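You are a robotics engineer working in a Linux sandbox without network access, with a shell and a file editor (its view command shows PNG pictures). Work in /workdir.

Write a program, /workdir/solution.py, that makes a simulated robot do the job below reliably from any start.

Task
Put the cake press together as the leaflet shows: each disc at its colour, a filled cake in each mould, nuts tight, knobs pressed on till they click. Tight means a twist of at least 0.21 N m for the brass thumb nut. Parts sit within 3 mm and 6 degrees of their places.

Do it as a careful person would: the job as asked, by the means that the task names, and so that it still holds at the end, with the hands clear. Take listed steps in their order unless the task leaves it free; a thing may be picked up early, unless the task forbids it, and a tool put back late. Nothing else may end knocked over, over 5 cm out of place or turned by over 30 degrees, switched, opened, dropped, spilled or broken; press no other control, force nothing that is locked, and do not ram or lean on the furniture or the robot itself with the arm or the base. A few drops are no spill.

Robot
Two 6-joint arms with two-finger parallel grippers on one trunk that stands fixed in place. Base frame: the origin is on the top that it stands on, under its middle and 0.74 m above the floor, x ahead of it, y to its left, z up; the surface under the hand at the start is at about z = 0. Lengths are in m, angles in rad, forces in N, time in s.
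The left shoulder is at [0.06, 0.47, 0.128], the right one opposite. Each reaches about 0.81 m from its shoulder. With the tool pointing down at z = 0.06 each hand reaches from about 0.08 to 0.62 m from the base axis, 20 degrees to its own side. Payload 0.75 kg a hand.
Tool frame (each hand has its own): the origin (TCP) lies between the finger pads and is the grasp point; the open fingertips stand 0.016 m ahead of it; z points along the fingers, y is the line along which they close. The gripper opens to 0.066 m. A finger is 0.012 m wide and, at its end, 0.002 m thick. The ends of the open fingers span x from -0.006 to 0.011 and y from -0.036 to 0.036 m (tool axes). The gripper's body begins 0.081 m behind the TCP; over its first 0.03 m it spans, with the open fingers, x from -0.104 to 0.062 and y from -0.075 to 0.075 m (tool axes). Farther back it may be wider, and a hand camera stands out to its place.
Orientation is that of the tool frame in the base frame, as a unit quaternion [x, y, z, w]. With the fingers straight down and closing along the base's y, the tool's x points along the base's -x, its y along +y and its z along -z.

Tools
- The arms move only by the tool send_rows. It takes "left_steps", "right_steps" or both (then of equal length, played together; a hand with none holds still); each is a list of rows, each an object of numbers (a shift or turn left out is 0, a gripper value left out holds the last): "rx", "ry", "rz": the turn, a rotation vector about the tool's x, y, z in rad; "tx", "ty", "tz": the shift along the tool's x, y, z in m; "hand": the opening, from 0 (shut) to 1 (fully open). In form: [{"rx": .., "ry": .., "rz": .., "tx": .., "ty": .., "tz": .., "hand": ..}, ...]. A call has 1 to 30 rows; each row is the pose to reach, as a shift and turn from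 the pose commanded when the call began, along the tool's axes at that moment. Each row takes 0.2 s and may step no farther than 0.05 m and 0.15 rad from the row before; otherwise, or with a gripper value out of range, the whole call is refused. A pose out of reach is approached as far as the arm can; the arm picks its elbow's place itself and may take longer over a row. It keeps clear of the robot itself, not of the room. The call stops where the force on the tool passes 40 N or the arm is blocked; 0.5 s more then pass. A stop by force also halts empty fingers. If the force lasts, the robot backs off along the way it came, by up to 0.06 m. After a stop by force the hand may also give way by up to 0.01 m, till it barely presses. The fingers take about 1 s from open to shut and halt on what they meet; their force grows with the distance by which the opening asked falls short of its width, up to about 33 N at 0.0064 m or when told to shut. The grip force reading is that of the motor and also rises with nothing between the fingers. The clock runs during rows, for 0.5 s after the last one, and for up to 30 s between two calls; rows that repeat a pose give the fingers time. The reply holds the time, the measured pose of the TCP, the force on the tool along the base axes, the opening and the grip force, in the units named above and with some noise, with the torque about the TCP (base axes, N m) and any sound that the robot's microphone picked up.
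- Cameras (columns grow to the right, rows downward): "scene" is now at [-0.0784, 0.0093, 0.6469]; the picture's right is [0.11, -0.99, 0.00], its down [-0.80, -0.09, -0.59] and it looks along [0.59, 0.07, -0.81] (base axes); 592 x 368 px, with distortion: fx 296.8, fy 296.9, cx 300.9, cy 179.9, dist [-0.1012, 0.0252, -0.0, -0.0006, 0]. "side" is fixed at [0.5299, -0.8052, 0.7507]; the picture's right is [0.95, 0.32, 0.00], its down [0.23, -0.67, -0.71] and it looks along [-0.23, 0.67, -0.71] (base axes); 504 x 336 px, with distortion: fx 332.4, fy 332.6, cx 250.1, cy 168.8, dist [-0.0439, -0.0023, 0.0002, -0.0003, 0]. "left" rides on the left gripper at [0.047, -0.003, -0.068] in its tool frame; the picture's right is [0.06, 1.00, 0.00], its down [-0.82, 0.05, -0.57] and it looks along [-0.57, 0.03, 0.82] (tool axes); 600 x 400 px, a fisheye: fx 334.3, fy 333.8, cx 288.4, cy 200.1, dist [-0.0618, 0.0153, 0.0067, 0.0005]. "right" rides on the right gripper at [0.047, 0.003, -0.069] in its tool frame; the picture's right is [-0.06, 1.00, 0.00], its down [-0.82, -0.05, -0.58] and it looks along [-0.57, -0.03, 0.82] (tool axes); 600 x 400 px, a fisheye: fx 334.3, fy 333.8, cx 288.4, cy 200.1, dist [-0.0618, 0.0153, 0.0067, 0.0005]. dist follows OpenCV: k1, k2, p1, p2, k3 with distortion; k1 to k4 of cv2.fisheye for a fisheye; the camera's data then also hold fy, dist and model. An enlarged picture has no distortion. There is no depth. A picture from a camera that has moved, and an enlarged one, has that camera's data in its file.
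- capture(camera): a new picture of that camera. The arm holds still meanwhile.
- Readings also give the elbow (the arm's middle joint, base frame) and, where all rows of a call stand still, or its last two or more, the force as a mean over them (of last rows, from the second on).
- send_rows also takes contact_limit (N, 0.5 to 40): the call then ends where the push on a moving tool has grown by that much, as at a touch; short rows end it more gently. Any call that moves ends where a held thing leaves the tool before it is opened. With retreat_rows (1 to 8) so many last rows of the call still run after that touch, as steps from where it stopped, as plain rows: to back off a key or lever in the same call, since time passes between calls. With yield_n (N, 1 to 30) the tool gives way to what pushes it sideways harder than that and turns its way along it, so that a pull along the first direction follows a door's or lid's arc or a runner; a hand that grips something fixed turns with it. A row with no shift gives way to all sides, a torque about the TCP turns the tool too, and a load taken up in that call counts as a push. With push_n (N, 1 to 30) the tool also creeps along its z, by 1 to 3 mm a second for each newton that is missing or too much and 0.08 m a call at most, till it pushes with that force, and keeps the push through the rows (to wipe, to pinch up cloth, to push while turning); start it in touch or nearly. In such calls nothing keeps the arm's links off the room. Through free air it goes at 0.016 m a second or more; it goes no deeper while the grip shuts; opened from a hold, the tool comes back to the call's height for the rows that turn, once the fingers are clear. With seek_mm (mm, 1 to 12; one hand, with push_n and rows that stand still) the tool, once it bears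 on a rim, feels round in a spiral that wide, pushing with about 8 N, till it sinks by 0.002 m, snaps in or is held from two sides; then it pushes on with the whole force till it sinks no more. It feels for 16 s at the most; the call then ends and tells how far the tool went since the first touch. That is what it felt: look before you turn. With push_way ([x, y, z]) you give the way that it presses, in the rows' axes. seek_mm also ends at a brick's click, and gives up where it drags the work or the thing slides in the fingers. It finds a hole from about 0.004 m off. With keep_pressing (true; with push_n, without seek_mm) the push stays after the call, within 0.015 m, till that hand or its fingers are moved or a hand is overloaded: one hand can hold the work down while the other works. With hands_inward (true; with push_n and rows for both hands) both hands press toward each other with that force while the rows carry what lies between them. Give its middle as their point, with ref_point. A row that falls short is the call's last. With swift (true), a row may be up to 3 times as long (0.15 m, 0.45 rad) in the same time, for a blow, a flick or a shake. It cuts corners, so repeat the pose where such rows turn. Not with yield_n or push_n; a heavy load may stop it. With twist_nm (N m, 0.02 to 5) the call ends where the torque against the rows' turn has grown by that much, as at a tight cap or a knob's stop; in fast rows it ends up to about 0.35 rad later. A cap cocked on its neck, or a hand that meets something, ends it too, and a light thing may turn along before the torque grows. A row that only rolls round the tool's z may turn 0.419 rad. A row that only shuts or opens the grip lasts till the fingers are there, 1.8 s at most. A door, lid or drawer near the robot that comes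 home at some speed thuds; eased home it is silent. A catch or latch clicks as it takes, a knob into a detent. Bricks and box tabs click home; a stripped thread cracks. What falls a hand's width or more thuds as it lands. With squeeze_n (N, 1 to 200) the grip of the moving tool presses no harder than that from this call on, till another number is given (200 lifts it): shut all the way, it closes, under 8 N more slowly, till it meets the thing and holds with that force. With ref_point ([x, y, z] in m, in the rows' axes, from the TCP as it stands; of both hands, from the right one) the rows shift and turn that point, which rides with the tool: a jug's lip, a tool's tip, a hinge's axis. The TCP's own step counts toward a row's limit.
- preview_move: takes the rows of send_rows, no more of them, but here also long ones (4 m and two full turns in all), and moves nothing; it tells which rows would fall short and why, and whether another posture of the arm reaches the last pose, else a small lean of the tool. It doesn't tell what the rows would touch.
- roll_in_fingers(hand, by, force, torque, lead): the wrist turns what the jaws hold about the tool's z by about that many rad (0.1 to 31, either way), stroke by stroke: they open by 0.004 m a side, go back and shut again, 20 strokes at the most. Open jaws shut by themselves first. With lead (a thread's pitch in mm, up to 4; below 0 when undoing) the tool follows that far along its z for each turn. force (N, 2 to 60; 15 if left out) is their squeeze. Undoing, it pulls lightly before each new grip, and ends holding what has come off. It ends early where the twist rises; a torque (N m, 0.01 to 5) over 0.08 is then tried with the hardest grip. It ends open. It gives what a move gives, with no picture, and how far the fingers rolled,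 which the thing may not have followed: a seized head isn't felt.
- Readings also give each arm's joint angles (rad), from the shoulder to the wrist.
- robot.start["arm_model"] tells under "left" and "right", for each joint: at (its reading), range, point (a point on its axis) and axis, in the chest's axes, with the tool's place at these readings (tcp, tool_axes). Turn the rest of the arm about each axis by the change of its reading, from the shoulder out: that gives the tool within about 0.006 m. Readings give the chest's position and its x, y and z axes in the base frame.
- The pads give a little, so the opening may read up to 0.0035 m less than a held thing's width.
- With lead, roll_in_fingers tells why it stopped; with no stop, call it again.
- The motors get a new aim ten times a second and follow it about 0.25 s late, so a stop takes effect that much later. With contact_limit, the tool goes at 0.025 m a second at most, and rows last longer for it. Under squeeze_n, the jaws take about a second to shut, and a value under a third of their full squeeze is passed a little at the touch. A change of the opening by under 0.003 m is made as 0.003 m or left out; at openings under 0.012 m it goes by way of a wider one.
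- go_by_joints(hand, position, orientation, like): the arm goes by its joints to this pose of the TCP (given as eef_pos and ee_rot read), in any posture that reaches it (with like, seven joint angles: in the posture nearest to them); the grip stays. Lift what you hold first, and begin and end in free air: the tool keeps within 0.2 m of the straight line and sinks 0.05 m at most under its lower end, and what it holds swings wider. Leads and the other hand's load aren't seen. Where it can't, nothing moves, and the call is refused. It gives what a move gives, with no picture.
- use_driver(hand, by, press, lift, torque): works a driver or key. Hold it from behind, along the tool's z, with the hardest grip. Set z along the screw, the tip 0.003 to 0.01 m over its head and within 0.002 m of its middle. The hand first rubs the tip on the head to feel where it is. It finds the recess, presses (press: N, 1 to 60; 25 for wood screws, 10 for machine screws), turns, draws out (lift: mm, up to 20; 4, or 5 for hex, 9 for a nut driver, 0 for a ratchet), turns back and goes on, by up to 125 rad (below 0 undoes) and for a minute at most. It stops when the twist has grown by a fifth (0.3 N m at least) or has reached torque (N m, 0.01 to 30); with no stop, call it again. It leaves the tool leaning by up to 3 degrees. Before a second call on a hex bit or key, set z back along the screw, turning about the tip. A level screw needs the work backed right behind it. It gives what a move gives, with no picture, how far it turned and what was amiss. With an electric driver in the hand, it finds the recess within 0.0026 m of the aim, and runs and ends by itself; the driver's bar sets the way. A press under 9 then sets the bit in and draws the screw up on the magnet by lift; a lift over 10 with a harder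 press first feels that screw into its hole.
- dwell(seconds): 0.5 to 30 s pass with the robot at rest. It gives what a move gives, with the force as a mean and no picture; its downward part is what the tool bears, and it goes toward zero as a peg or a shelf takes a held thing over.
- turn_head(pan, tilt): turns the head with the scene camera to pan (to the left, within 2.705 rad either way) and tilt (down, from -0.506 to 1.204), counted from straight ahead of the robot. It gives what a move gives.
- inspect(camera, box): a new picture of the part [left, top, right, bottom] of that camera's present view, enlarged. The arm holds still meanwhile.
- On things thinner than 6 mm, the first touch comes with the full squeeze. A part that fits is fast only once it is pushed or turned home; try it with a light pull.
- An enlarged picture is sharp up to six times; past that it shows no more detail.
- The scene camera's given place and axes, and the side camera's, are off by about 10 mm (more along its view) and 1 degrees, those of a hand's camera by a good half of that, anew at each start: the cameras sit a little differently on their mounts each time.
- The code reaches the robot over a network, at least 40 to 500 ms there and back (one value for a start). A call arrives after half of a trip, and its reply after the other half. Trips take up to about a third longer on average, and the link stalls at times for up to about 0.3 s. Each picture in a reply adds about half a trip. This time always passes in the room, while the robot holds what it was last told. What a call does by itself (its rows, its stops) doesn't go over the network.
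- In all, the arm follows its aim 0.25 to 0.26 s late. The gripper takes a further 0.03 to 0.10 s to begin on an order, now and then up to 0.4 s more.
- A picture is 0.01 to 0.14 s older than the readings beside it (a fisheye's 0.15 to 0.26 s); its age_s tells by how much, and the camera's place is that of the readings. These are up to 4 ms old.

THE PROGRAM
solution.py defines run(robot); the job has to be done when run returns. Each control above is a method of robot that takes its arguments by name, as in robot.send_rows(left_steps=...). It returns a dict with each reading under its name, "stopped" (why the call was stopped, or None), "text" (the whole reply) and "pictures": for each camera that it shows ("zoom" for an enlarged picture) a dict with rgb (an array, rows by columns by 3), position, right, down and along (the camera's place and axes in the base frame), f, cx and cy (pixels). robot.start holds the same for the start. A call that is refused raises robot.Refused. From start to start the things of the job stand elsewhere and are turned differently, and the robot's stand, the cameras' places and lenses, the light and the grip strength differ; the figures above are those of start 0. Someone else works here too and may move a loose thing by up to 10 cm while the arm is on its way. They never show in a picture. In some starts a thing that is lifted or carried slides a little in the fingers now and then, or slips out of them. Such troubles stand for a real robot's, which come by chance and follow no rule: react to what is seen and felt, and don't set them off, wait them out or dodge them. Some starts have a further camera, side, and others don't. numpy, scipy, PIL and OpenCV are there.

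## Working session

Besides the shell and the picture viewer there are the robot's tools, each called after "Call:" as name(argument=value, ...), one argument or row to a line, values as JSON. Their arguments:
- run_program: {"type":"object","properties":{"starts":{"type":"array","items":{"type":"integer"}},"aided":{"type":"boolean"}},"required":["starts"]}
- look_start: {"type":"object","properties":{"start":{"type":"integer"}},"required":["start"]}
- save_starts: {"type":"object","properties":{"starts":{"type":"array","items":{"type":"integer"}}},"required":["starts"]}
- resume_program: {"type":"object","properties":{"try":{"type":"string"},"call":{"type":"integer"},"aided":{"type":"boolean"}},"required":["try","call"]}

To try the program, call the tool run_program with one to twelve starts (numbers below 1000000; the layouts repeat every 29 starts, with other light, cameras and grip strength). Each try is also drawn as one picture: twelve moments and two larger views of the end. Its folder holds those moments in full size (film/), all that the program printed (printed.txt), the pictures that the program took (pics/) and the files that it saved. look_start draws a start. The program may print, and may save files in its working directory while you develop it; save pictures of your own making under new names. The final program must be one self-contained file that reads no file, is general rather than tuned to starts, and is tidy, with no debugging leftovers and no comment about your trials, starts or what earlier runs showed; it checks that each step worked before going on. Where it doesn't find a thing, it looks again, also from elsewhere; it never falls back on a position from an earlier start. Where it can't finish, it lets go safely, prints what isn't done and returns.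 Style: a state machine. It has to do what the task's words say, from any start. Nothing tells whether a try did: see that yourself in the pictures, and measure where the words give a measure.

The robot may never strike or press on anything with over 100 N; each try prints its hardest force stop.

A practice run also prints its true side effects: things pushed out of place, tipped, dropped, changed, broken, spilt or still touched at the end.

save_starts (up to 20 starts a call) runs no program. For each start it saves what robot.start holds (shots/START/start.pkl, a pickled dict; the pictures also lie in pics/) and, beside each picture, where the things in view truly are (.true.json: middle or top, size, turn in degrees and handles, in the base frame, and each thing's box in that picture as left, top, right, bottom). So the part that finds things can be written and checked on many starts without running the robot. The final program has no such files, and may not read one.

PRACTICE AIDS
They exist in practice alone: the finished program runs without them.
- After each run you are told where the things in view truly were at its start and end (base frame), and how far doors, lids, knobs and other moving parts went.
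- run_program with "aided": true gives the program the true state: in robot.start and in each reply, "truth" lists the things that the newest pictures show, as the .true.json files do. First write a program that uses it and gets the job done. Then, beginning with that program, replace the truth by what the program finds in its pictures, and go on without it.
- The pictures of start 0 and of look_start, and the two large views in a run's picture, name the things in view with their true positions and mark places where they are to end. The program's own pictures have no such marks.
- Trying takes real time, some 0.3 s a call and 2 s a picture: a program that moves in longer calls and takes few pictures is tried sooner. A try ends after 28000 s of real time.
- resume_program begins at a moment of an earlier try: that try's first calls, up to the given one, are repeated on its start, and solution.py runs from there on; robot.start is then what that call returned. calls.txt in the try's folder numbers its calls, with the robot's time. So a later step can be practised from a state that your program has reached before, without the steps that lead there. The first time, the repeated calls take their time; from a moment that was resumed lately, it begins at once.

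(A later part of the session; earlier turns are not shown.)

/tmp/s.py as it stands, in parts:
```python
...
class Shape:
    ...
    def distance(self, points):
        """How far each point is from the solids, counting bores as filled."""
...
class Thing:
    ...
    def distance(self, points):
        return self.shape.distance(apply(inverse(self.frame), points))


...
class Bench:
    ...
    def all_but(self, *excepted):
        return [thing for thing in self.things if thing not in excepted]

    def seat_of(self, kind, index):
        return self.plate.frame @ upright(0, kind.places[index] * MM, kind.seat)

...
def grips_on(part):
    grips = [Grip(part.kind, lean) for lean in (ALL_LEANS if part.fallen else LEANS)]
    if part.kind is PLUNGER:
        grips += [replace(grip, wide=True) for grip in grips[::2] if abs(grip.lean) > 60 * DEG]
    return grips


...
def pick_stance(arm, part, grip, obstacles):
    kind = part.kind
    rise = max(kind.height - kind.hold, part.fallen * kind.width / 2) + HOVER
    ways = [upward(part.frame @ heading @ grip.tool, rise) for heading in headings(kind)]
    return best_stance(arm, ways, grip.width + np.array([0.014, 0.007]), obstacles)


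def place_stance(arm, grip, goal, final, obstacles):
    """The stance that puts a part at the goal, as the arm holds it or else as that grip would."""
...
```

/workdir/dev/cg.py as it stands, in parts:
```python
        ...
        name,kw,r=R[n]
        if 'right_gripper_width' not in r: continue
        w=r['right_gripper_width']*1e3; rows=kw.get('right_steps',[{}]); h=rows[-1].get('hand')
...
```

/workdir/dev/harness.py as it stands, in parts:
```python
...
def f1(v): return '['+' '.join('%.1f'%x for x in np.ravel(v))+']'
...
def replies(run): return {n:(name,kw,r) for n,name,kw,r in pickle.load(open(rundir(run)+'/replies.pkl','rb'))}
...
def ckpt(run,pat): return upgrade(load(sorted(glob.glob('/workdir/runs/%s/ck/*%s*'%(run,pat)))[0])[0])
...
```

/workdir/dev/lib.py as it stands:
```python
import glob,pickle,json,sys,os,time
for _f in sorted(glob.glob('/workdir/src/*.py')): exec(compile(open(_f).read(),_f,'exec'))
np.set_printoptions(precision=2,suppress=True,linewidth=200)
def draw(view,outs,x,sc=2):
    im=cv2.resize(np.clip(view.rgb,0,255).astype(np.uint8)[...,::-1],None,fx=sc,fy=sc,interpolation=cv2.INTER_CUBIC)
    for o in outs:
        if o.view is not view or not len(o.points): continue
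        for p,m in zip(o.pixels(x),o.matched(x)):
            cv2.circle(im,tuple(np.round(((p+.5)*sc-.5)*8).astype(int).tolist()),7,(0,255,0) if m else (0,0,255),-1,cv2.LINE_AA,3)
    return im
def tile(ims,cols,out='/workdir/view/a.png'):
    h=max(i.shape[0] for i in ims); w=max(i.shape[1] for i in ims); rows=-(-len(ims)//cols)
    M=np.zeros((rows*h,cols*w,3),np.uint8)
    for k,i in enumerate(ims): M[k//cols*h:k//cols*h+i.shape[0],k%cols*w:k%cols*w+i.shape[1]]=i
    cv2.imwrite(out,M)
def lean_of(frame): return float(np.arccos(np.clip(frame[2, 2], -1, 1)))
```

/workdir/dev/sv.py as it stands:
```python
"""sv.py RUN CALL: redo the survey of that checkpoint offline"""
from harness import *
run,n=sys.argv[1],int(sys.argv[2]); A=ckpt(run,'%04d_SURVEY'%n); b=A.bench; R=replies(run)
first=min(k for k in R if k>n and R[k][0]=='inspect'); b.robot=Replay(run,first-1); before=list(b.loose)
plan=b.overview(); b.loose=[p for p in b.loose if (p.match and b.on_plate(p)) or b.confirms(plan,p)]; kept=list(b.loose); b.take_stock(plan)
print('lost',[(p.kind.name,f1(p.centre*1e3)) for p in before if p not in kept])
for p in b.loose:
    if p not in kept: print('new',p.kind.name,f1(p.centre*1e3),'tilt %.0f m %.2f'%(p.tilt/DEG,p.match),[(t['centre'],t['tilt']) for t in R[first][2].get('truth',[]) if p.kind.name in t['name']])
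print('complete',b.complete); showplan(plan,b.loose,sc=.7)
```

```bash
cd /workdir; cat src/60_plan.py
```

```text
# ---------------------------------------------------------------------------
# Planning grasps and ways
# ---------------------------------------------------------------------------

DOWNWARD = np.diag([-1.0, 1.0, -1.0])
PAD = np.array([0.002, 0.0, 0.012])   # the middle of what the fingers grip with, in the tool's frame
TIP = 0.0158
TIP_MIDDLE = np.array([0.0033, 0.0, TIP])
AMPLE = 0.016                         # more clearance than this is no better
HOVER = 0.025
CEILING = 0.4                         # the tool climbs no higher on its ways
EASY_REACH = 0.56                     # farther out the arm no longer keeps its height well
DETOUR = 4.0                          # what setting a part down on the way costs
LEANS = np.arange(-30, 41, 10) * DEG   # of the tool against a part's axis
ALL_LEANS = np.arange(-170, 181, 10) * DEG
BRACE_PAD = np.array([0.002, 0.0, 0.005])
BRACE_LEAN = 78.5 * DEG               # the lower edges of the fingers lie flat on the bar
BRACE_HEIGHT = 0.1255                 # of the pads, with the fingers just over the bar


def finger_balls():
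    """Balls on the skin of one finger, with y counted from the inner face of its tip."""
    heights = (-60, -48, -37, -15, 15)
    sides = ((-29, -27, -20.6, -12.8, -1.7), (27, 27, 18.7, 14.4, 8.3), (6, 6, 6, 4, 1), (28, 28, 26, 16, 1.5))
    balls = []
    for z in (15, 10, 4, -3, -10, -18, -27, -37, -48, -60):
        back, front, inner, outer = (np.interp(z, heights, side) for side in sides)
        for x in np.linspace(back, front, int((front - back) / 9) + 2):
            balls += [(x, y, z, 0.8) for y in np.linspace(inner, outer, int((outer - inner) / 12) + 2)]
    return np.array(balls) * MM


FINGER_BALLS = finger_balls()
RAIL = ((-32, 31), (-75, 75), (-102, -70))
BRACKET = ((-102, -30), (-24, 24), (-140, -84))
BRACKET_END = ((-120, -90), (-24, 24), (-140, -98))
LENS = ((28, 62), (-15, 15), (-100, -65))
HAND_BALLS = np.vstack([balls_in(*RAIL, 12), balls_in(*BRACKET, 14), balls_in(*BRACKET_END, 14), balls_in(*LENS, 9),
                        np.array([(0, 0, z, 42) for z in (-130, -165, -200)]) * MM])
ARM_FOOT = Shape().cylinder(112, -128, -42)   # what the robot keeps its hand out of, from the shoulder
GRIPPER = (Shape().box(*RAIL).box(*BRACKET).box(*BRACKET_END).box(*LENS).cylinder(42, -240, -100)
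           .box((-29, 27), (-45, 45), (-70, -37)).box((-21, 19), (-43, 43), (-37, -15))
           .box((-13, 15), (-33, 33), (-15, 0)).box((-7, 12), (-25, 25), (0, 16)))


def gripper_balls(opening):
    finger = FINGER_BALLS + (0, opening / 2, 0, 0)
    return np.vstack([finger, finger * (1, -1, 1, 1), HAND_BALLS])


def clearances(arm, postures, balls, obstacles, floor=0):
    """How far balls that ride on the tool, and the forearm, stay from the obstacles."""
    frames = arm.base @ joint_frames(postures)
    tools, elbows, wrists = frames[:, 6], frames[:, None, 2, :3, 3], frames[:, None, 4, :3, 3]
    forearms = wrists + np.linspace(0.1, 1, 8)[:, None] * (elbows - wrists)
    centres = np.hstack([balls[:, :3] @ tools[:, :3, :3].transpose(0, 2, 1) + tools[:, None, :3, 3], forearms])
    radii = np.r_[balls[:, 3], np.full(8, 0.042)]
    heights = centres[..., 2] - radii - floor
    gaps = np.where((radii > 0.005) | (heights < MM), heights, 2 * AMPLE)
    middles = centres.mean(0)
    sweeps = length(centres - middles).max(0) + radii
    for thing in obstacles:
        near = thing.distance(middles) < sweeps + 2 * AMPLE
        if near.any():
            gaps[:, near] = np.minimum(gaps[:, near], thing.distance(centres[:, near]) - radii[near])
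    return np.minimum(gaps.min(1), 2 * AMPLE)


def wrists_at(arm, tools):
    """Where the wrist is, from the shoulder, for poses of the tool."""
    return ((inverse(arm.base) @ tools) @ (0, 0, -HAND, 1))[..., :3]


def within_reach(arm, tools):
    """Which poses of the tool the arm can take."""
    wrists = wrists_at(arm, tools)
    joints, (low, high) = arm.joints_for(tools), arm.limits
    return (length(wrists) < REACH) & (length(wrists[..., :2]) > 0.1) & ((low < joints) & (joints < high)).all(-1)


@dataclass(frozen=True)
class Grip:
    """How a kind of part is held: at a lean against its axis, as usual or across its widest piece."""

    kind: Kind
    lean: float = 0.0
    wide: bool = False

    @property
    def width(self):
        return 2 * self.kind.ring[0] if self.wide else self.kind.width

    @cached_property
    def tool(self):
        """The tool's pose in the frame of the part."""
        kind = self.kind
        pad, height = PAD * (kind is not NUT, 0, 1), kind.middle[2] if self.wide else kind.hold + TIP - PAD[2]
        if abs(self.lean) > np.pi / 2:
            height = min(height, kind.height - 0.008)
        across = upright(0, 0, height, np.pi / 2 * (kind is BAR))
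        return across @ pose(rotation([0, -self.lean, 0]) @ DOWNWARD) @ pose(place=-pad)


def grips_on(part):
    grips = [Grip(part.kind, lean) for lean in (ALL_LEANS if part.fallen else LEANS)]
    if part.kind is PLUNGER:
        grips += [replace(grip, wide=True) for grip in grips[::2] if abs(grip.lean) > 60 * DEG]
    return grips


def lean_cost(lean):
    return abs(lean) * (1 + 2 * abs(lean))


@dataclass
class Stance:
    """A pose of the tool at a part, and the poses that lead away from it into free air."""

    arm: Arm
    way: np.ndarray
    opening: float
    cost: float

    @property
    def tool(self):
        return self.way[0]

    @property
    def gate(self):
        return self.way[-1]


def upward(tool, rise):
    return [shifted(tool, z * UP) for z in (0, 0.012, 0.006 + rise / 2, rise)]


def best_stance(arm, ways, openings, obstacles):
    """Of the ways to a part, the one with the most room and the least strain on the arm, or None."""
    ways = np.array(ways)
    ways = ways[within_reach(arm, ways).all(1) & (ways[:, 0, 2, 2] < 0)]
    if not len(ways):
        return None
    postures = arm.joints_for(ways)
    stretch = np.maximum(length(wrists_at(arm, ways)).mean(1) - EASY_REACH, 0) / 0.015
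    slant = np.arccos(np.minimum(-ways[:, 0, 2, 2], 1))
    strain = 0.25 * np.abs(postures[:, 0, 5]) + 0.5 * np.abs(postures[:, 0, 3]) + stretch ** 2 + 2.5 * lean_cost(slant)
    best = None
    for narrowing, opening in enumerate(np.minimum(openings, FULL_OPENING)):
        if best is None or best.cost > 2 * narrowing:
            joints, balls = postures.reshape(-1, 6), gripper_balls(opening)
            room = np.minimum(clearances(arm, joints - arm.geometry.zeros, balls, [Thing(ARM_FOOT, arm.base)], -1),
                              clearances(arm, joints, balls, obstacles)).reshape(len(ways), -1)
            costs = strain + 2 * narrowing + 12 * np.maximum(1 - room[:, 1:].min(1) / AMPLE, 0) ** 2
            costs[room.min(1) < 0.001] = np.inf
            if costs.min() < (best.cost if best else np.inf):
                best = Stance(arm, ways[costs.argmin()], opening, costs.min())
    return best


def headings(kind):
    """The turns about a part's axis that leave it looking the same."""
    return [upright(0, 0, 0, angle * DEG) for angle in range(0, 360, 180 if kind is BAR else 10)]


def pick_stance(arm, part, grip, obstacles):
    kind = part.kind
    rise = max(kind.height - kind.hold, part.fallen * kind.width / 2) + HOVER
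    ways = [upward(part.frame @ heading @ grip.tool, rise) for heading in headings(kind)]
    return best_stance(arm, ways, grip.width + np.array([0.014, 0.007]), obstacles)


def place_stance(arm, grip, goal, final, obstacles):
    """The stance that puts a part at the goal, as the arm holds it or else as that grip would."""
    kind, tool = grip.kind, inverse(arm.held.frame) if arm.held else grip.tool
    goal = shifted(goal, final * kind.fall * UP)
    rise = kind.entry + 0.012 - goal[2, 3] if final else HOVER
    ways = [upward(goal @ heading @ tool, rise) for heading in headings(kind)]
    return best_stance(arm, ways, grip.width + np.array([0.012, 0.007]), obstacles)


def easiest_pick(arms, part, obstacles):
    """The best stance of either arm at a part, or None."""
    stances = [(pick_stance(arm, part, grip, obstacles), grip.lean) for grip in grips_on(part) for arm in arms]
    return min(stances, key=lambda pair: pair[0].cost + 10 * lean_cost(pair[1]) if pair[0] else np.inf)[0]


def brace_stance(arm, bench, index):
    """How the arm holds a plunger's rod from the front, with its fingertips just over the bar."""
    turn = rotation([0, -BRACE_LEAN, 0]) @ DOWNWARD
    way = [pose(turn, shift - turn @ BRACE_PAD) for shift in ((0, 0, 0), (-0.012, 0, 0.012), (-0.03, 0, 0.02))]
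    obstacles = bench.all_but(bench.seated[PLUNGER, index], bench.seated[BAR, 0])
    rods = [bench.plate.frame @ upright(0, STATIONS[index] * MM, BRACE_HEIGHT, heading)
            for heading in span(25 * DEG, 5 * DEG)]
    stances = filter(None, (best_stance(arm, [rod @ way], [0.03], obstacles) for rod in rods))
    return min(stances, key=lambda stance: stance.cost + abs(stance.tool[1, 2]), default=None)


@dataclass
class Transfer:
    """One trip of a part in one hand: to its seat (final), or to a free spot for a new grip."""

    part: Thing
    grip: Grip
    pick: Stance
    goal: np.ndarray
    final: bool
    cost: float
    brace: Stance = None


def with_brace(things, brace):
    return things + [Thing(GRIPPER, brace.tool)] if brace else things


def perched(part, seat):
    """Whether a nut or a knob rests on its stud or rod already."""
    return part.kind.perch > 0 and part.tilt < COCKED and length(part.place - seat[:3, 3]) < part.kind.perch + 0.005


def free_spots(bench, part, arms, reach, wanted, count):
    """Places on the table with the wanted room round them, and about within that reach of the arms."""
    spots = np.array(list(itertools.product(np.arange(0.04, 0.6, 0.01), span(0.52, 0.01), [0.005])))
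    room = np.min([thing.distance(spots) for thing in bench.all_but(part)], 0)
    stretch = np.max([length(spots[:, :2] - arm.shoulder[:2, 3]) for arm in arms], 0)
    costs = np.where(room > 0.042, np.maximum(stretch, reach) - 2 * np.minimum(room, wanted), np.inf)
    chosen = []
    while len(chosen) < count and costs.min() < np.inf:
        chosen.append(spots[costs.argmin()] * (1, 1, 0))
        costs[length(spots - chosen[-1]) < 0.7 * wanted] = np.inf
    return chosen


def stopovers(arms, bench, part):
    """Poses in which the part can be set down for a new grip: for the other arm, or to turn it up step by step."""
    frames = [upright(*spot) for spot in free_spots(bench, part, arms, 0.54, 0.075, 6)]
    for arm in arms if part.fallen else ():
        for spot in free_spots(bench, part, [arm], 0.33, 0.13, 2):
            frames += part.kind.resting_poses(spot, 60)
    return [frame for frame in frames if all(
        thing.distance(part_balls(replace(part, frame=frame))[:, :3]).min() > 0.008 for thing in bench.all_but(part))]


def resting_place(arms, bench, transfer):
    """Where the part of a transfer can best be put down again: where it was taken from, or at a free spot."""
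    part = transfer.part

    def cost(frame):
        stance = place_stance(transfer.pick.arm, transfer.grip, frame, False, bench.things)
        return stance.cost + DETOUR * (frame is not part.frame) if stance else np.inf

    if part.kind in (CAKE, BAR):
        return part.frame
    frames = [part.frame] * (not bench.on_plate(part)) + stopovers(arms, bench, part)
    return min(frames, key=cost, default=part.frame)


def plan_transfer(arms, bench, parts, index, failures):
    """The first trip of the cheapest way for one of the parts to its seat, or None.

    failures counts how often each grip has gone wrong with each arm.
    """
    kind = parts[0].kind
    seat = bench.seat_of(kind, index)
    parts = [part for part in parts if length(part.place[:2] - seat[:2, 3]) < 0.03] or parts
    braces = {arm: brace_stance(other, bench, index) for arm, other in (arms, arms[::-1]) if kind is KNOB}

    @cache
    def seating(grip, arm):
        if grip.lean not in LEANS or (kind is NUT and grip.lean) or (kind is KNOB and not braces[arm]):
            return None
        stance = place_stance(arm, grip, seat, True, with_brace(bench.things, braces.get(arm)))
        return stance and replace(stance, cost=stance.cost + 7 * (kind is not CAKE) * lean_cost(grip.lean))

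    def first_trip(part, stops):
        frames, options = [part.frame, *stops, seat], list(itertools.product(grips_on(part), arms))
        stances = []
        for frame in frames:
            if frame is seat or (frame is part.frame and perched(part, seat)):
                stances.append([seating(*option) for option in options])
            else:
                stances.append([pick_stance(arm, replace(part, frame=frame), grip, bench.all_but(part))
                                for grip, arm in options])
            if not any(stances[0]):
                return None
        costs = np.array([[stance.cost + failures[grip, arm] + 3 * grip.wide if stance else np.inf
                           for stance, (grip, arm) in zip(row, options)] for row in stances])
        trips = costs[:, None] + costs + DETOUR
        (cost, *_), (stop, *_) = dijkstra(trips.min(-1), indices=len(stops) + 1, return_predecessors=True)
        if cost == np.inf:
            return None
        choice = trips[0, stop].argmin()
        (grip, arm), final = options[choice], frames[stop] is seat
        return Transfer(part, grip, stances[0][choice], frames[stop], final, cost - DETOUR,
                        braces.get(arm) if final else None)

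    def cheapest(transfers):
        return min(filter(None, transfers), key=lambda transfer: transfer.cost, default=None)

    best = cheapest(first_trip(part, []) for part in parts)
    if kind in (CAKE, BAR) or (best and best.cost < DETOUR + 0.5):
        return best
    return cheapest(first_trip(part, stopovers(arms, bench, part)) for part in parts)


def climb(arm, tool, height):
    """Joint angles that raise the tool to a height, drawing it in where the reach runs out."""
    postures = []
    for z in np.linspace(0, max(height - tool[2, 3], 0), 12):
        local = inverse(arm.base) @ shifted(tool, z * UP)
        wrist = apply(local, -HAND * UP)
        excess = length(wrist[:2]) - np.sqrt(max(REACH ** 2 - wrist[2] ** 2, 0.01))
        postures.append(joints_at(shifted(local, -max(excess, 0) * unit(wrist * (1, 1, 0)))))
    return np.array(postures)


def plan_way(arm, goal, obstacles):
    """Three legs of joint angles that take the tool up, across and down to the goal, no higher than needed."""
    start = arm.tool
    balls = gripper_balls(arm.opening)
    if arm.held:
        balls = np.vstack([balls, part_balls(arm.held)])
    ways, lowest = [], max(start[2, 3], goal[2, 3])
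    for height in np.arange(lowest, max(lowest + MM, CEILING), 0.015):
        up, down = climb(arm, start, height), climb(arm, goal, height)[::-1]
        across = np.linspace(up[-1], down[0], int(np.abs(down[0] - up[-1]).max() / 0.02) + 2)
        room = clearances(arm, across, balls, obstacles)
        ends = clearances(arm, np.vstack([up, down]), balls, obstacles)
        ways.append((min(room.min(), ends.min() + AMPLE), (up, across, down)))
        if room.min() > 1.2 * AMPLE:
            break
    room, way = max(ways, key=lambda way: way[0])
    if room < 0.006:
        raise Setback(f"no clear way for the {arm.hand} arm")
    return way
```

```bash
cd /workdir; cat src/40_arm.py; sed -n 45,211p src/25_parts.py
```

```text
# ---------------------------------------------------------------------------
# The arms
# ---------------------------------------------------------------------------

UPPER_ARM = np.array([0.05955, 0.0, 0.3])
FOREARM = 0.3
HAND = 0.1997
REACH = 0.598
JOINT_LOW = np.array([-3.0, -1.75, 0.4, -3.0, 0.25, -2.98])
JOINT_HIGH = np.array([3.0, 1.19, 3.05, 3.0, 2.1, 2.98])
SIDEWAYS = np.array([0.0, 1.0, 0.0])
JOINT_AXES = np.array([UP, SIDEWAYS, SIDEWAYS, UP, SIDEWAYS, UP])
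LINKS = np.array([0 * UP, UPPER_ARM, FOREARM * UP, 0 * UP, 0 * UP, HAND * UP])
STIFFNESS = np.array([43.0, 265.0, 227.0, 78.0, 37.0, 10.4])       # N m for each rad off the aim
SOFTNESS = np.array([8.0, 2.8, 1.4, 8.0, 7.0, 20.0]) * 1e-3        # rad of sag for each N m of weight
PLAY = np.array([2.2, 11.0, 7.0, 2.2, 3.0, 4.5]) * 1e-3            # rad lost to friction
PLAY_UNDER_LOAD = np.array([0.0, 1.2, 0.0, 0.0, 0.0, 0.0]) * 1e-3  # more rad for each N m
DROOP = np.array([0.0, 2.0, 0.0, 0.0, 0.0, 0.0]) * 1e-3             # rad beyond the softness
FULL_OPENING = 0.066
LEAST_TURN = np.array([0.5, 0.8, 0.8, 1.2, 1.2, 2.0]) * 1e-3        # rad worth a push
ROW_KEYS = ("tx", "ty", "tz", "rx", "ry", "rz")


def turns_about(axis, angles):
    """The rotation matrices about one axis for an array of angles."""
    cross = np.cross(np.eye(3), axis)
    angles = np.asarray(angles)[..., None, None]
    return np.eye(3) + np.sin(angles) * cross + (1 - np.cos(angles)) * (cross @ cross)


def joint_frames(joints):
    """The frames of the six joints and of the tool, from the shoulder, for one posture or many."""
    joints = np.asarray(joints)
    frames = np.tile(np.eye(4), (*joints.shape[:-1], 7, 1, 1))
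    turn = np.eye(3)
    for index, (axis, link) in enumerate(zip(JOINT_AXES, LINKS)):
        turn = turn @ turns_about(axis, joints[..., index])
        frames[..., index, :3, :3] = frames[..., index + 1, :3, :3] = turn
        frames[..., index + 1, :3, 3] = frames[..., index, :3, 3] + turn @ link
    return frames


def joints_at(tool):
    """The joint angles, elbow up, for one or many poses of the tool from the shoulder."""
    x, y, z = np.moveaxis(tool[..., :3, 3] - HAND * tool[..., :3, 2], -1, 0)
    upper, crook = length(UPPER_ARM), np.arctan2(UPPER_ARM[0], UPPER_ARM[2])
    bend = np.arccos(np.clip((x * x + y * y + z * z - upper ** 2 - FOREARM ** 2) / (2 * upper * FOREARM), -1, 1))
    raised = np.arctan2(FOREARM * np.sin(bend), upper + FOREARM * np.cos(bend))
    waist, shoulder, elbow = np.arctan2(y, x), np.arctan2(np.hypot(x, y), z) - raised - crook, bend + crook
    rest = turns_about(SIDEWAYS, -shoulder - elbow) @ turns_about(UP, -waist) @ tool[..., :3, :3]
    return np.stack([waist, shoulder, elbow, np.arctan2(rest[..., 1, 2], rest[..., 0, 2]),
                     np.arccos(np.clip(rest[..., 2, 2], -1, 1)), np.arctan2(rest[..., 2, 1], -rest[..., 2, 0])], -1)


def levers(frames, point):
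    """How each joint's turn moves a point that rides on it."""
    axes = np.einsum("nij,nj->ni", frames[:6, :3, :3], JOINT_AXES)
    return np.cross(axes, point - frames[:6, :3, 3])


def gravity_torques(joints, load):
    """What the links' weight and a load at the tool (kg) ask of each joint."""
    frames = joint_frames(joints)
    places = frames[:, :3, 3]
    masses = ((0.8, 0.7 * places[2], 2),
              (0.74, places[2] + 0.63 * (places[4] - places[2]), 3),
              (0.9, apply(frames[6], [-0.012, 0, -0.1]), 6),
              (load, places[6], 6))
    torques = np.zeros(6)
    for mass, centre, count in masses:
        torques[:count] -= 9.81 * mass * levers(frames, centre)[:count, 2]
    return torques


class Setback(Exception):
    """A step did not have the result it should."""


def finger_edges(opening):
    """The edges of both fingers as the hand's camera sees them, in the tool's frame."""
    shape = Shape(1.0)
    corners = np.array([(18.5, 24.8, -36), (8.3, 1.9, 15.6), (8.3, 0, 15.8), (-1.7, 0, 15.8), (-20.6, 5.3, -37)])
    for side in (-1, 1):
        finger = (corners + (0, opening / MM / 2, 0)) * (1, side, 1)
        for start, end in zip(finger, finger[1:]):
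            shape.line(start, end)
    return shape


class Geometry:
    """Where an arm's tool and camera truly are for given readings, learnt from pictures.

    The errors are those of the camera's mount, the joints' zeros, their give under load
    and the shoulder's pose, six numbers each.
    """

    SPREAD = np.repeat([0.008, 0.012, 0.04, 0.04, 0.001, 0.003, 0.002, 0.003], 3)
    NOISE = np.repeat([0.0005, 0.002], 3)

    def __init__(self, shoulder, mount):
        self.shoulder, self.given_mount = shoulder, mount
        self.errors, self.expected = np.zeros(24), np.zeros(24)
        self.certainty = np.diag(1 / self.SPREAD)
        self.sightings = []

    @property
    def mount(self):
        return self.given_mount @ nudged(np.eye(4), self.errors[:6])

    @property
    def base(self):
        return nudged(self.shoulder, self.errors[18:])

    @property
    def zeros(self):
        return self.errors[6:12]

    def slack(self, joints, load):
        return self.zeros + self.errors[12:18] * gravity_torques(joints, load)

    def tool_at(self, joints, load):
        return self.base @ joint_frames(joints + self.slack(joints, load))[6]

    def readings_for(self, joints, load):
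        return joints - self.slack(joints, load)

    def learn_mount(self, pictures):
        """Finds the camera's mount from pictures of the fingers, each with their opening."""
        def placing(twist):
            return inverse(self.given_mount @ nudged(np.eye(4), twist))

        shapes = [(view, finger_edges(opening)) for view, opening in pictures]
        outlines = [Outline(view, shape.points, shape.tangents, placing) for view, shape in shapes]
        shifts = span(0.016, 0.001)
        trials = twists(x=shifts, y=shifts, z=span(0.03, 0.003))
        score = sum(outline.thinned(80).likeness(trials, 3) for outline in outlines)
        twist, covariance = fit(outlines, trials[score.argmax()], self.SPREAD[:6], (8, 6, 5, 4, 3, 2, 2, 2))
        if np.mean([outline.matched(twist).mean() for outline in outlines]) < 0.5:
            raise Setback("the fingers were not found in the hand's picture")
        self.errors[:6] = self.expected[:6] = twist
        self.certainty[:6, :6] = whitening(covariance + np.diag((self.NOISE / 10) ** 2))

    def learn(self, joints, camera, covariance):
        """Takes in one more measured pose of the camera."""
        self.sightings.append((joints, camera, whitening(covariance + np.diag(self.NOISE ** 2))))

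        def misfit(errors):
            self.errors = errors
            gaps = [weight @ difference(inverse(seen) @ self.tool_at(read, 0) @ self.mount, np.eye(4))
                    for read, seen, weight in self.sightings]
            return np.concatenate(gaps + [self.certainty @ (errors - self.expected)])

        self.errors = least_squares(misfit, self.errors, x_scale=self.SPREAD, max_nfev=6).x


def whitening(covariance):
    return np.linalg.inv(np.linalg.cholesky(covariance))


class Arm:
    """One arm. Its aims allow for sag and friction; its poses and joints are the true ones."""

    def __init__(self, robot, hand):
        self.robot, self.hand = robot, hand
        self.side = np.sign(SHOULDERS[hand][1])
        self.shoulder = upright(*np.array(SHOULDERS[hand]) * MM, 0.128)
        self.held = None      # a part, with its pose in the tool's frame
        self.command = None   # the pose last commanded, from the shoulder
        self.clicked = False  # whether it has heard something snap home
        self.read(robot.start)
        given = View(robot.start["pictures"][hand]).given
        self.geometry = Geometry(self.shoulder, inverse(self.shoulder @ self.read_pose) @ given)

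    def read(self, reply):
        matrix = Rotation.from_quat(reply[self.hand + "_ee_rot"]).as_matrix()
        self.read_pose = inverse(self.shoulder) @ pose(matrix, reply[self.hand + "_eef_pos"])
        coarse = np.delete(reply[self.hand + "_joint angles"], 2) * np.where(JOINT_AXES @ UP, -self.side, 1)
        frames = joint_frames(coarse)
        rest = self.read_pose[:3, 3] - frames[6, :3, 3]
        self.readings = coarse + np.linalg.lstsq(levers(frames, frames[6, :3, 3]).T, rest, rcond=0.02)[0]
        self.opening = reply[self.hand + "_gripper_width"]
        self.squeeze = reply[self.hand + "_gripper_force"]
        self.clicked |= any(sound in str(reply.get("heard")) for sound in ("snap", "click"))
        return reply

    @property
    def load(self):
        return self.held.kind.mass if self.held else 0.0

    @property
    def joints(self):
        return self.readings + self.geometry.slack(self.readings, self.load)

    @property
    def base(self):
        return self.geometry.base

    @property
    def limits(self):
        return np.array([JOINT_LOW, JOINT_HIGH]) + self.geometry.zeros

    @property
    def tool(self):
        return self.base @ joint_frames(self.joints)[6]

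    def joints_for(self, tool):
        return joints_at(inverse(self.base) @ tool)

    def aim(self, joints, sense):
        """The command that brings the joints there as they turn in the given senses."""
        readings = self.geometry.readings_for(joints, self.load)
        torques = gravity_torques(readings, self.load)
        play = PLAY + PLAY_UNDER_LOAD * np.abs(torques)
        return joint_frames(readings - DROOP - SOFTNESS * torques + sense * play)[6]

    def relax(self):
        """Commands the arm to stay where it is without pressing on anything."""
        aim = self.aim(self.joints, 0)
        goal = self.shoulder @ aim
        self.read(self.robot.go_by_joints(hand=self.hand, position=goal[:3, 3].tolist(),
                                          orientation=Rotation.from_matrix(goal[:3, :3]).as_quat().tolist()))
        self.command = aim

    def send(self, aims, opening=None, **options):
        """Sends one row for each aim; an aim of None holds the command."""
        if self.command is None:
            self.relax()
        rows = []
        for aim in aims:
            step = np.eye(4) if aim is None else inverse(self.command) @ aim
            rows.append(dict(zip(ROW_KEYS, difference(step, np.eye(4)).tolist())))
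            if opening is not None:
                rows[-1]["hand"] = float(np.clip(opening / FULL_OPENING, 0, 1))
        reply = self.read(self.robot.send_rows(**{self.hand + "_steps": rows}, **options))
        if reply["stopped"] or "push_n" in options or "out of reach" in reply["text"]:
            self.command = None
        elif aims[-1] is not None:
            self.command = aims[-1]
        return reply

    def follow(self, path):
        """Moves smoothly through joint angles that lie close together."""
        path = np.vstack([self.joints, np.clip(path, *self.limits)])
        tools = joint_frames(path)[:, 6]
        steps = np.array([difference(after, before) for before, after in zip(tools, tools[1:])])
        turns = np.abs(np.diff(path, axis=0))
        times = np.r_[0, np.cumsum(np.maximum.reduce([length(steps[:, :3]) / 0.022, length(steps[:, 3:]) / 0.075,
                                                      turns.max(1) / 0.075]) + 1e-9)]
        count = int(max(times[-1], 20 * np.sqrt(min(turns.sum(0).max(), 1)))) + 1
        if count > 28:
            half = np.searchsorted(times, times[-1] / 2)
            self.follow(path[1:half + 1])
            self.follow(path[half + 1:])
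            return
        share = np.linspace(0, 1, count + 1)
        rows = np.array([np.interp(share ** 2 * (3 - 2 * share) * times[-1], times, angles) for angles in path.T]).T
        senses = np.sign(np.diff(rows, axis=0)) * (turns.sum(0) > LEAST_TURN)
        aims = [self.aim(joints, sense) for joints, sense in zip(rows[1:], senses)]
        reply = self.send(aims + [aims[-1], self.aim(rows[-1], 0)], swift=True)
        if reply["stopped"]:
            raise Setback(f"the {self.hand} arm was stopped: {reply['stopped']}")

    def move_straight(self, goal):
        start = self.tool
        way = difference(goal, start)
        way[3:] *= np.abs(way[3:]) > 0.004
        count = int(max(length(way[:3]) / 0.01, length(way[3:]) / 0.03)) + 1
        self.follow([self.joints_for(nudged(start, way * (step + 1) / count)) for step in range(count)])

    def settle(self, goal, tolerance, tries=5):
        """Moves to the goal again and again till the tool is that close beside it."""
        for _ in range(tries):
            error = difference(goal, self.tool)
            if length(error[:2]) < tolerance and abs(error[2]) < tolerance + MM and length(error[3:]) < 0.012:
                return
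            self.move_straight(goal)
        error = difference(goal, self.tool)
        if length(error[:2]) > tolerance + 0.003 or abs(error[2]) > 0.008:
            raise Setback(f"the {self.hand} hand does not get where it should")

    def push(self, tool, force):
        """Pushes from that pose of the tool with about that force."""
        joints = self.joints_for(tool)
        frames = joint_frames(joints)
        torques = levers(frames, frames[6, :3, 3]) @ force
        sense = np.clip(torques / min(1, 0.3 * length(force)), -1, 1)
        return self.send([self.aim(joints + torques / STIFFNESS, sense)] * 3, swift=True)

    def sink_till_touch(self, depth=0.3, force=6):
        """Lets the tool sink under a light push till it rests on something, or by the depth."""
        start, sunk = self.tool, 0.0
        while sunk < depth:
            self.push(shifted(start, -sunk * UP), -force * UP)
            before, sunk = sunk, start[2, 3] - self.tool[2, 3]
            if sunk < before + MM:
                return

    def roll(self, angle, step, sink=0.0, **options):
        """Turns the last joint by the angle, a step in each row, while the tool sinks."""
        joints, count = self.joints, int(abs(angle) / step) + 1
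        turns = self.joints_for(shifted(self.tool, -sink * UP)) - joints
        turns[5] = angle
        sense = np.sign(turns) * (np.abs(turns) > LEAST_TURN)
        return self.send([self.aim(joints + turns * (row + 1) / count, sense) for row in range(count)],
                         swift=True, **options)

    def open(self, opening):
        self.send([None] * 2, opening, squeeze_n=200)

    def shut(self, force):
        self.send([None] * 4, 0.0, squeeze_n=force)

    @property
    def empty(self):
        """Whether shut fingers have met each other."""
        return self.opening < 0.002

    def grips(self, width):
        return 0.75 * width - 0.002 < self.opening < width + 0.002 and self.squeeze > 0.6

    def capture(self):
        return View(self.robot.capture(camera=self.hand)["pictures"][self.hand])

    def look(self):
        """A picture from the hand, with its true pose and the fingers masked."""
        view = self.capture()
        view.camera = self.tool @ self.geometry.mount
        points = finger_edges(self.opening).points
        mask = np.zeros(view.blocked.shape, np.uint8)
        for side in (-1, 1):
            finger = points[side * points[:, 1] > 0]
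            root = [(x, side * (self.opening / 2 + y), -0.055) for x in (-0.029, 0.027) for y in (0.005, 0.03)]
            pixels = view.project(apply(self.tool, np.vstack([finger, root])))
            cv2.fillConvexPoly(mask, cv2.convexHull(np.int32(pixels)), 1)
        view.blocked = cv2.dilate(mask, np.ones((11, 11))) > 0
        return view
def tray_shape():
    shape = Shape().box((-128, 128), (-55, 55), (0, 4))
    for side in (-1, 1):
        shape.box(sorted((side * 116, side * 128)), (-55, 55), (0, 12))
        shape.box((-128, 128), sorted((side * 44, side * 55)), (0, 12))
    return shape


def stand_shape():
    """The fixed parts of the robot: the feet of the arms and of the head's mast."""
    shape = Shape().cylinder(50, 0, 42, outlined=False).cylinder(31, 0, 107, outlined=False)
    shape.box((-34, 34), (-34, 34), (0, 62))
    for x, y in SHOULDERS.values():
        inward = -np.sign(y)
        shape.cylinder(101, 0, 10, (x, y), outlined=False).cylinder(72, 0, 85, (x, y), outlined=False)
        shape.cylinder(60, 0, 165, (x, y), outlined=False).box((x - 200, x), (y - 55, y + 55), (0, 80))
        shape.line((x - 42, y + inward * 101.3, 0), (x + 42, y + inward * 101.3, 0))
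        shape.line((x - 42, y + inward * 101.3, 0), (x - 88, y + inward * 55.3, 0))
        shape.line((x + 42, y + inward * 101.3, 0), (x + 101.3, y + inward * 42, 0))
        shape.line((x + 101.5, y - 42, 10), (x + 101.5, y + 42, 10))
    return shape


PLATE = plate_shape()
STAND = stand_shape()
MAST = Shape().box((-18, 18), (-18, 18), (0, 600))
MAST_POSE = pose(rotation([0, -18.8 * DEG, 0]), (-0.003, 0, 0.105))
TRAY = tray_shape()
TRAY_FLOOR = 0.004
LEAFLET = Shape().box((-3, 100), (-245, 245), (0, 300))
LEAFLET_LEAN = 33 * DEG
WALL = Shape().box((750, 900), (-900, 900), (0, 900))
TABLE = np.array([[-0.075, -0.64], [0.74, 0.64]])
WOOD = np.array([0.75, 0.60, 0.40])
PASTRY = np.array([0.97, 0.88, 0.57])


@dataclass(frozen=True, eq=False)
class Kind:
    """A kind of part: what it looks like, how it is held and where it goes (m)."""

    name: str
    shape: Shape
    places: tuple   # along the plate, in mm
    ring: tuple     # radius and height of its clearest circle
    width: float    # between the fingers
    hold: float     # height of the fingertips over its underside
    seat: float     # height of its underside when in place
    entry: float    # height of its underside where it meets what it fits onto
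    mass: float
    fall: float = 0.0    # how far over its seat it is when the fingers near what it goes into
    perch: float = 0.0   # how far over its seat it rests till it is screwed or pressed home
    halts: tuple = ()      # heights of its underside at which it may catch on the way down
    leeway: float = 1.0    # how far off centre it may stay, if nothing else keeps it in the middle
    squeeze: float = 200   # the hardest grip that it bears, in N
    rests: tuple = ()      # how it lies after a fall: its tilt in degrees, and how high its origin is then

    @property
    def height(self):
        return self.shape.bounds()[1][2]

    @property
    def middle(self):
        """The middle of its widest piece."""
        return UP * (np.mean(self.shape.cylinders[0][3:5]) if self.shape.cylinders else self.height / 2)

    def resting_poses(self, spot, step):
        """Every way, to a step in degrees, in which it can rest with its middle over a spot."""
        poses = []
        for tilt, height in ((0, 0), *self.rests):
            for yaw in range(0, 360, step) if tilt % 180 else [0]:
                turn = rotation(yaw * DEG * UP) @ rotation([tilt * DEG, 0, 0])
                poses.append(pose(turn, spot + height * UP - turn @ self.middle * (1, 1, 0)))
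        return poses


DISC = Kind("disc", Shape().cylinder(25.6, 1.2, 11.7).cylinder(23.8, 11.7, 14, outlined=False)
            .circle(5.5, 0).circle(25.6, 1.2).circle(25.6, 11.7).circle(23.8, 14),
            STATIONS, (0.0255, 0.012), width=0.0512, hold=0.004, seat=0.016, entry=0.0225, mass=0.03,
            rests=((90, 0.0256), (180, 0.014)))
MOULD = Kind("mould", Shape().cylinder(28.9, 0, 50, bore=26.55)
             .circle(28.9, 0).circle(26.55, 0).circle(28.9, 50).circle(26.55, 50),
             STATIONS, (0.028, 0.05), width=0.0578, hold=0.032, seat=0.016, entry=0.03, mass=0.08,
             halts=(0.023,), rests=((90, 0.029),))
CAKE = Kind("cake", cake_shape(24, 9),
            STATIONS, (0.026, 0.013), width=0.048, hold=0.0125, seat=0.03, entry=0.066, mass=0.04, fall=0.029,
            leeway=0.0016, squeeze=6)
PLUNGER = Kind("plunger", Shape().cylinder(25.6, 0.5, 11.7).cylinder(5.95, 11.7, 101)
               .cylinder(3.85, 101, 110).cylinder(2, 110, 114, outlined=False)
               .circle(25.6, 0.5).circle(25.6, 11.7).circle(5.95, 11.7).circle(5.95, 101),
               STATIONS, (0.0256, 0.0117), width=0.0119, hold=0.06, seat=0.056, entry=0.066, mass=0.06,
               halts=(0.06,), leeway=0.0013, rests=((102, 0.0273),))
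BAR = Kind("bar", bar_shape(),
           (0,), (0.007, 0.012), width=0.032, hold=0.003, seat=0.102, entry=0.17, mass=0.25,
           halts=(0.16, 0.151, 0.144))
NUT = Kind("nut", Shape(1.5).cylinder(14.3, 7.8, 18.1).cylinder(9, 0, 7.8)
           .circle(4.3, 0).circle(9, 0).circle(14.3, 7.8).circle(14.3, 18.1).circle(4.3, 18.1),
           POSTS, (0.0143, 0.018), width=0.029, hold=0.007, seat=0.114, entry=0.125, mass=0.04, perch=0.0075,
           rests=((47, 0.0058), (90, 0.0146), (180, 0.0181)))
KNOB = Kind("knob", knob_shape(),
            STATIONS, (0.0165, 0.018), width=0.032, hold=0.01, seat=0.157, entry=0.17, mass=0.02, perch=0.002,
            leeway=0.0018, rests=((90, 0.016), (180, 0.027)))
KINDS = (DISC, MOULD, CAKE, PLUNGER, BAR, NUT, KNOB)
LOBED_NUT = (Shape(1.2).cylinder(13.6, 6, 18.1, outlined=False).cylinder(9, 0, 6).circle(4.3, 0).circle(9, 0)
             .lobes(14.1, 0.5, 12, 6).lobes(14.1, 0.5, 12, 18.1).circle(4.3, 18.1))
HELD_CAKE = cake_shape(24, 9, 0.89)
SUNK_CAKE = cake_shape(23.5, 12)   # as it looks at the bottom of a mould
MOULD_MOUTH = Shape().cylinder(60, 49, 50, bore=27, outlined=False)


@dataclass(eq=False)
class Thing:
    """A shape at a pose in the room."""

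    shape: Shape
    frame: np.ndarray
    kind: Kind = None
    colour: np.ndarray = None
    match: float = 0.0   # the share of its outline that a picture bore out

    @property
    def place(self):
        return self.frame[:3, 3]

    @property
    def centre(self):
        return apply(self.frame, self.kind.middle)

    @property
    def axis(self):
        return self.frame[:3, 2]

    @property
    def tilt(self):
        return np.arccos(np.clip(self.frame[2, 2], -1, 1))

    @property
    def fallen(self):
        return self.frame[2, 2] < 0.8

    @property
    def on_side(self):
        return abs(self.frame[2, 2]) < 0.8

    def moved(self, motion):
        return replace(self, frame=motion @ self.frame)

    def distance(self, points):
        return self.shape.distance(apply(inverse(self.frame), points))


def balls_in(xs, ys, zs, radius):
    """Balls (x, y, z, radius) that fill a box given in millimetres."""
    axes = [np.linspace(low + 0.7 * radius, high - 0.7 * radius, max(2, round((high - low) / radius / 1.5)))
            for low, high in (xs, ys, zs)]
    return np.array([(*centre, radius) for centre in itertools.product(*axes)]) * MM


def part_balls(part):
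    """Balls that fill a part, in the frame that its pose is given in."""
    balls = [balls_in(*(box.T / MM), 6) for box in part.shape.boxes]
    for _, _, radius, low, high, _ in part.shape.cylinders:
        for z in np.linspace(low, high, int((high - low) / 0.012) + 2):
            rim = Shape(12).circle(radius / MM, z / MM).points
            balls.append(np.c_[rim, np.zeros(len(rim))])
    balls = np.vstack(balls)
    return np.c_[apply(part.frame, balls[:, :3]), balls[:, 3]]
```

```bash
cd /workdir/dev; cat > t170.py <<'E'
from harness import *
A=ckpt('066_start170','0452_CHOOSE'); b=A.bench
for p in b.loose:
    if p.kind is CAKE: print(f1(p.place*1e3),p.match,p.tilt); c=p
for t in b.furniture: print(f1(t.place*1e3), t.distance(c.centre))
for arm in A.arms:
    for g in grips_on(c):
        s=pick_stance(arm,c,g,b.all_but(c)); s2=pick_stance(arm,c,g,[t for t in b.all_but(c) if t.shape is not LEAFLET])
        p=place_stance(arm,g,b.seat_of(CAKE,2),True,b.things)
        print(arm.hand,round(g.lean/DEG),s and round(s.cost,1),s2 and round(s2.cost,1),p and round(p.cost,1))
R=replies('066_start170')
for n in range(434,452):
    r=R[n][2]; print(n,R[n][0],r.get('right_gripper_width'),r.get('heard'),[(t['centre'],t['tilt']) for t in r.get('truth',[]) if 'cake' in t['name'] and t['centre'][1]<-.1])
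E
python t170.py; python sv.py 066_start170 452
```

```text
[582.8 -246.0 -0.0] 0.7857142857142857 0.0
[0.0 0.0 0.0] 0.4678174684475305
[-3.0 0.0 105.0] 0.6205599702210143
[0.0 0.0 0.0] 0.16715242733742186
[487.4 10.0 0.0] 0.011007176261390472
[357.3 -294.6 0.0] 0.09546587170499385
left -30 None None 3.3
left -20 None None 2.1
left -10 None None 1.1
left 0 None None 0.4
left 10 None None 0.6
left 20 None None 1.5
left 30 None None 2.8
left 40 None None 4.3
right -30 None 3.3 3.2
right -20 None 2.1 1.9
right -10 None 1.2 0.9
right 0 None 1.8 0.0
right 10 None 0.6 0.6
right 20 None 1.5 1.6
right 30 None 2.7 3.3
right 40 None 4.7 5.0
434 send_rows 0.0406 None [([0.433, -0.298, 0.031], 1)]
435 capture None None [([0.433, -0.298, 0.031], 1)]
436 go_by_joints 0.0406 None [([0.433, -0.298, 0.031], 1)]
437 send_rows 0.0246 None [([0.582, -0.246, 0.013], 0)]
438 go_by_joints 0.015 None [([0.582, -0.246, 0.013], 0)]
439 capture None None [([0.582, -0.246, 0.013], 0)]
440 go_by_joints 0.0 None [([0.582, -0.246, 0.013], 0)]
441 send_rows 0.0602 None [([0.582, -0.246, 0.013], 0)]
442 go_by_joints 0.0602 None [([0.582, -0.246, 0.013], 0)]
443 send_rows 0.0602 None [([0.582, -0.246, 0.013], 0)]
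444 inspect None None [([0.582, -0.246, 0.013], 0)]
445 inspect None None [([0.582, -0.246, 0.013], 0)]
446 inspect None None [([0.582, -0.246, 0.013], 0)]
447 inspect None None [([0.582, -0.246, 0.013], 0)]
448 inspect None None [([0.582, -0.246, 0.013], 0)]
449 inspect None None [([0.582, -0.246, 0.013], 0)]
450 inspect None None [([0.582, -0.246, 0.013], 0)]
451 inspect None None [([0.582, -0.246, 0.013], 0)]
lost []
complete True
```

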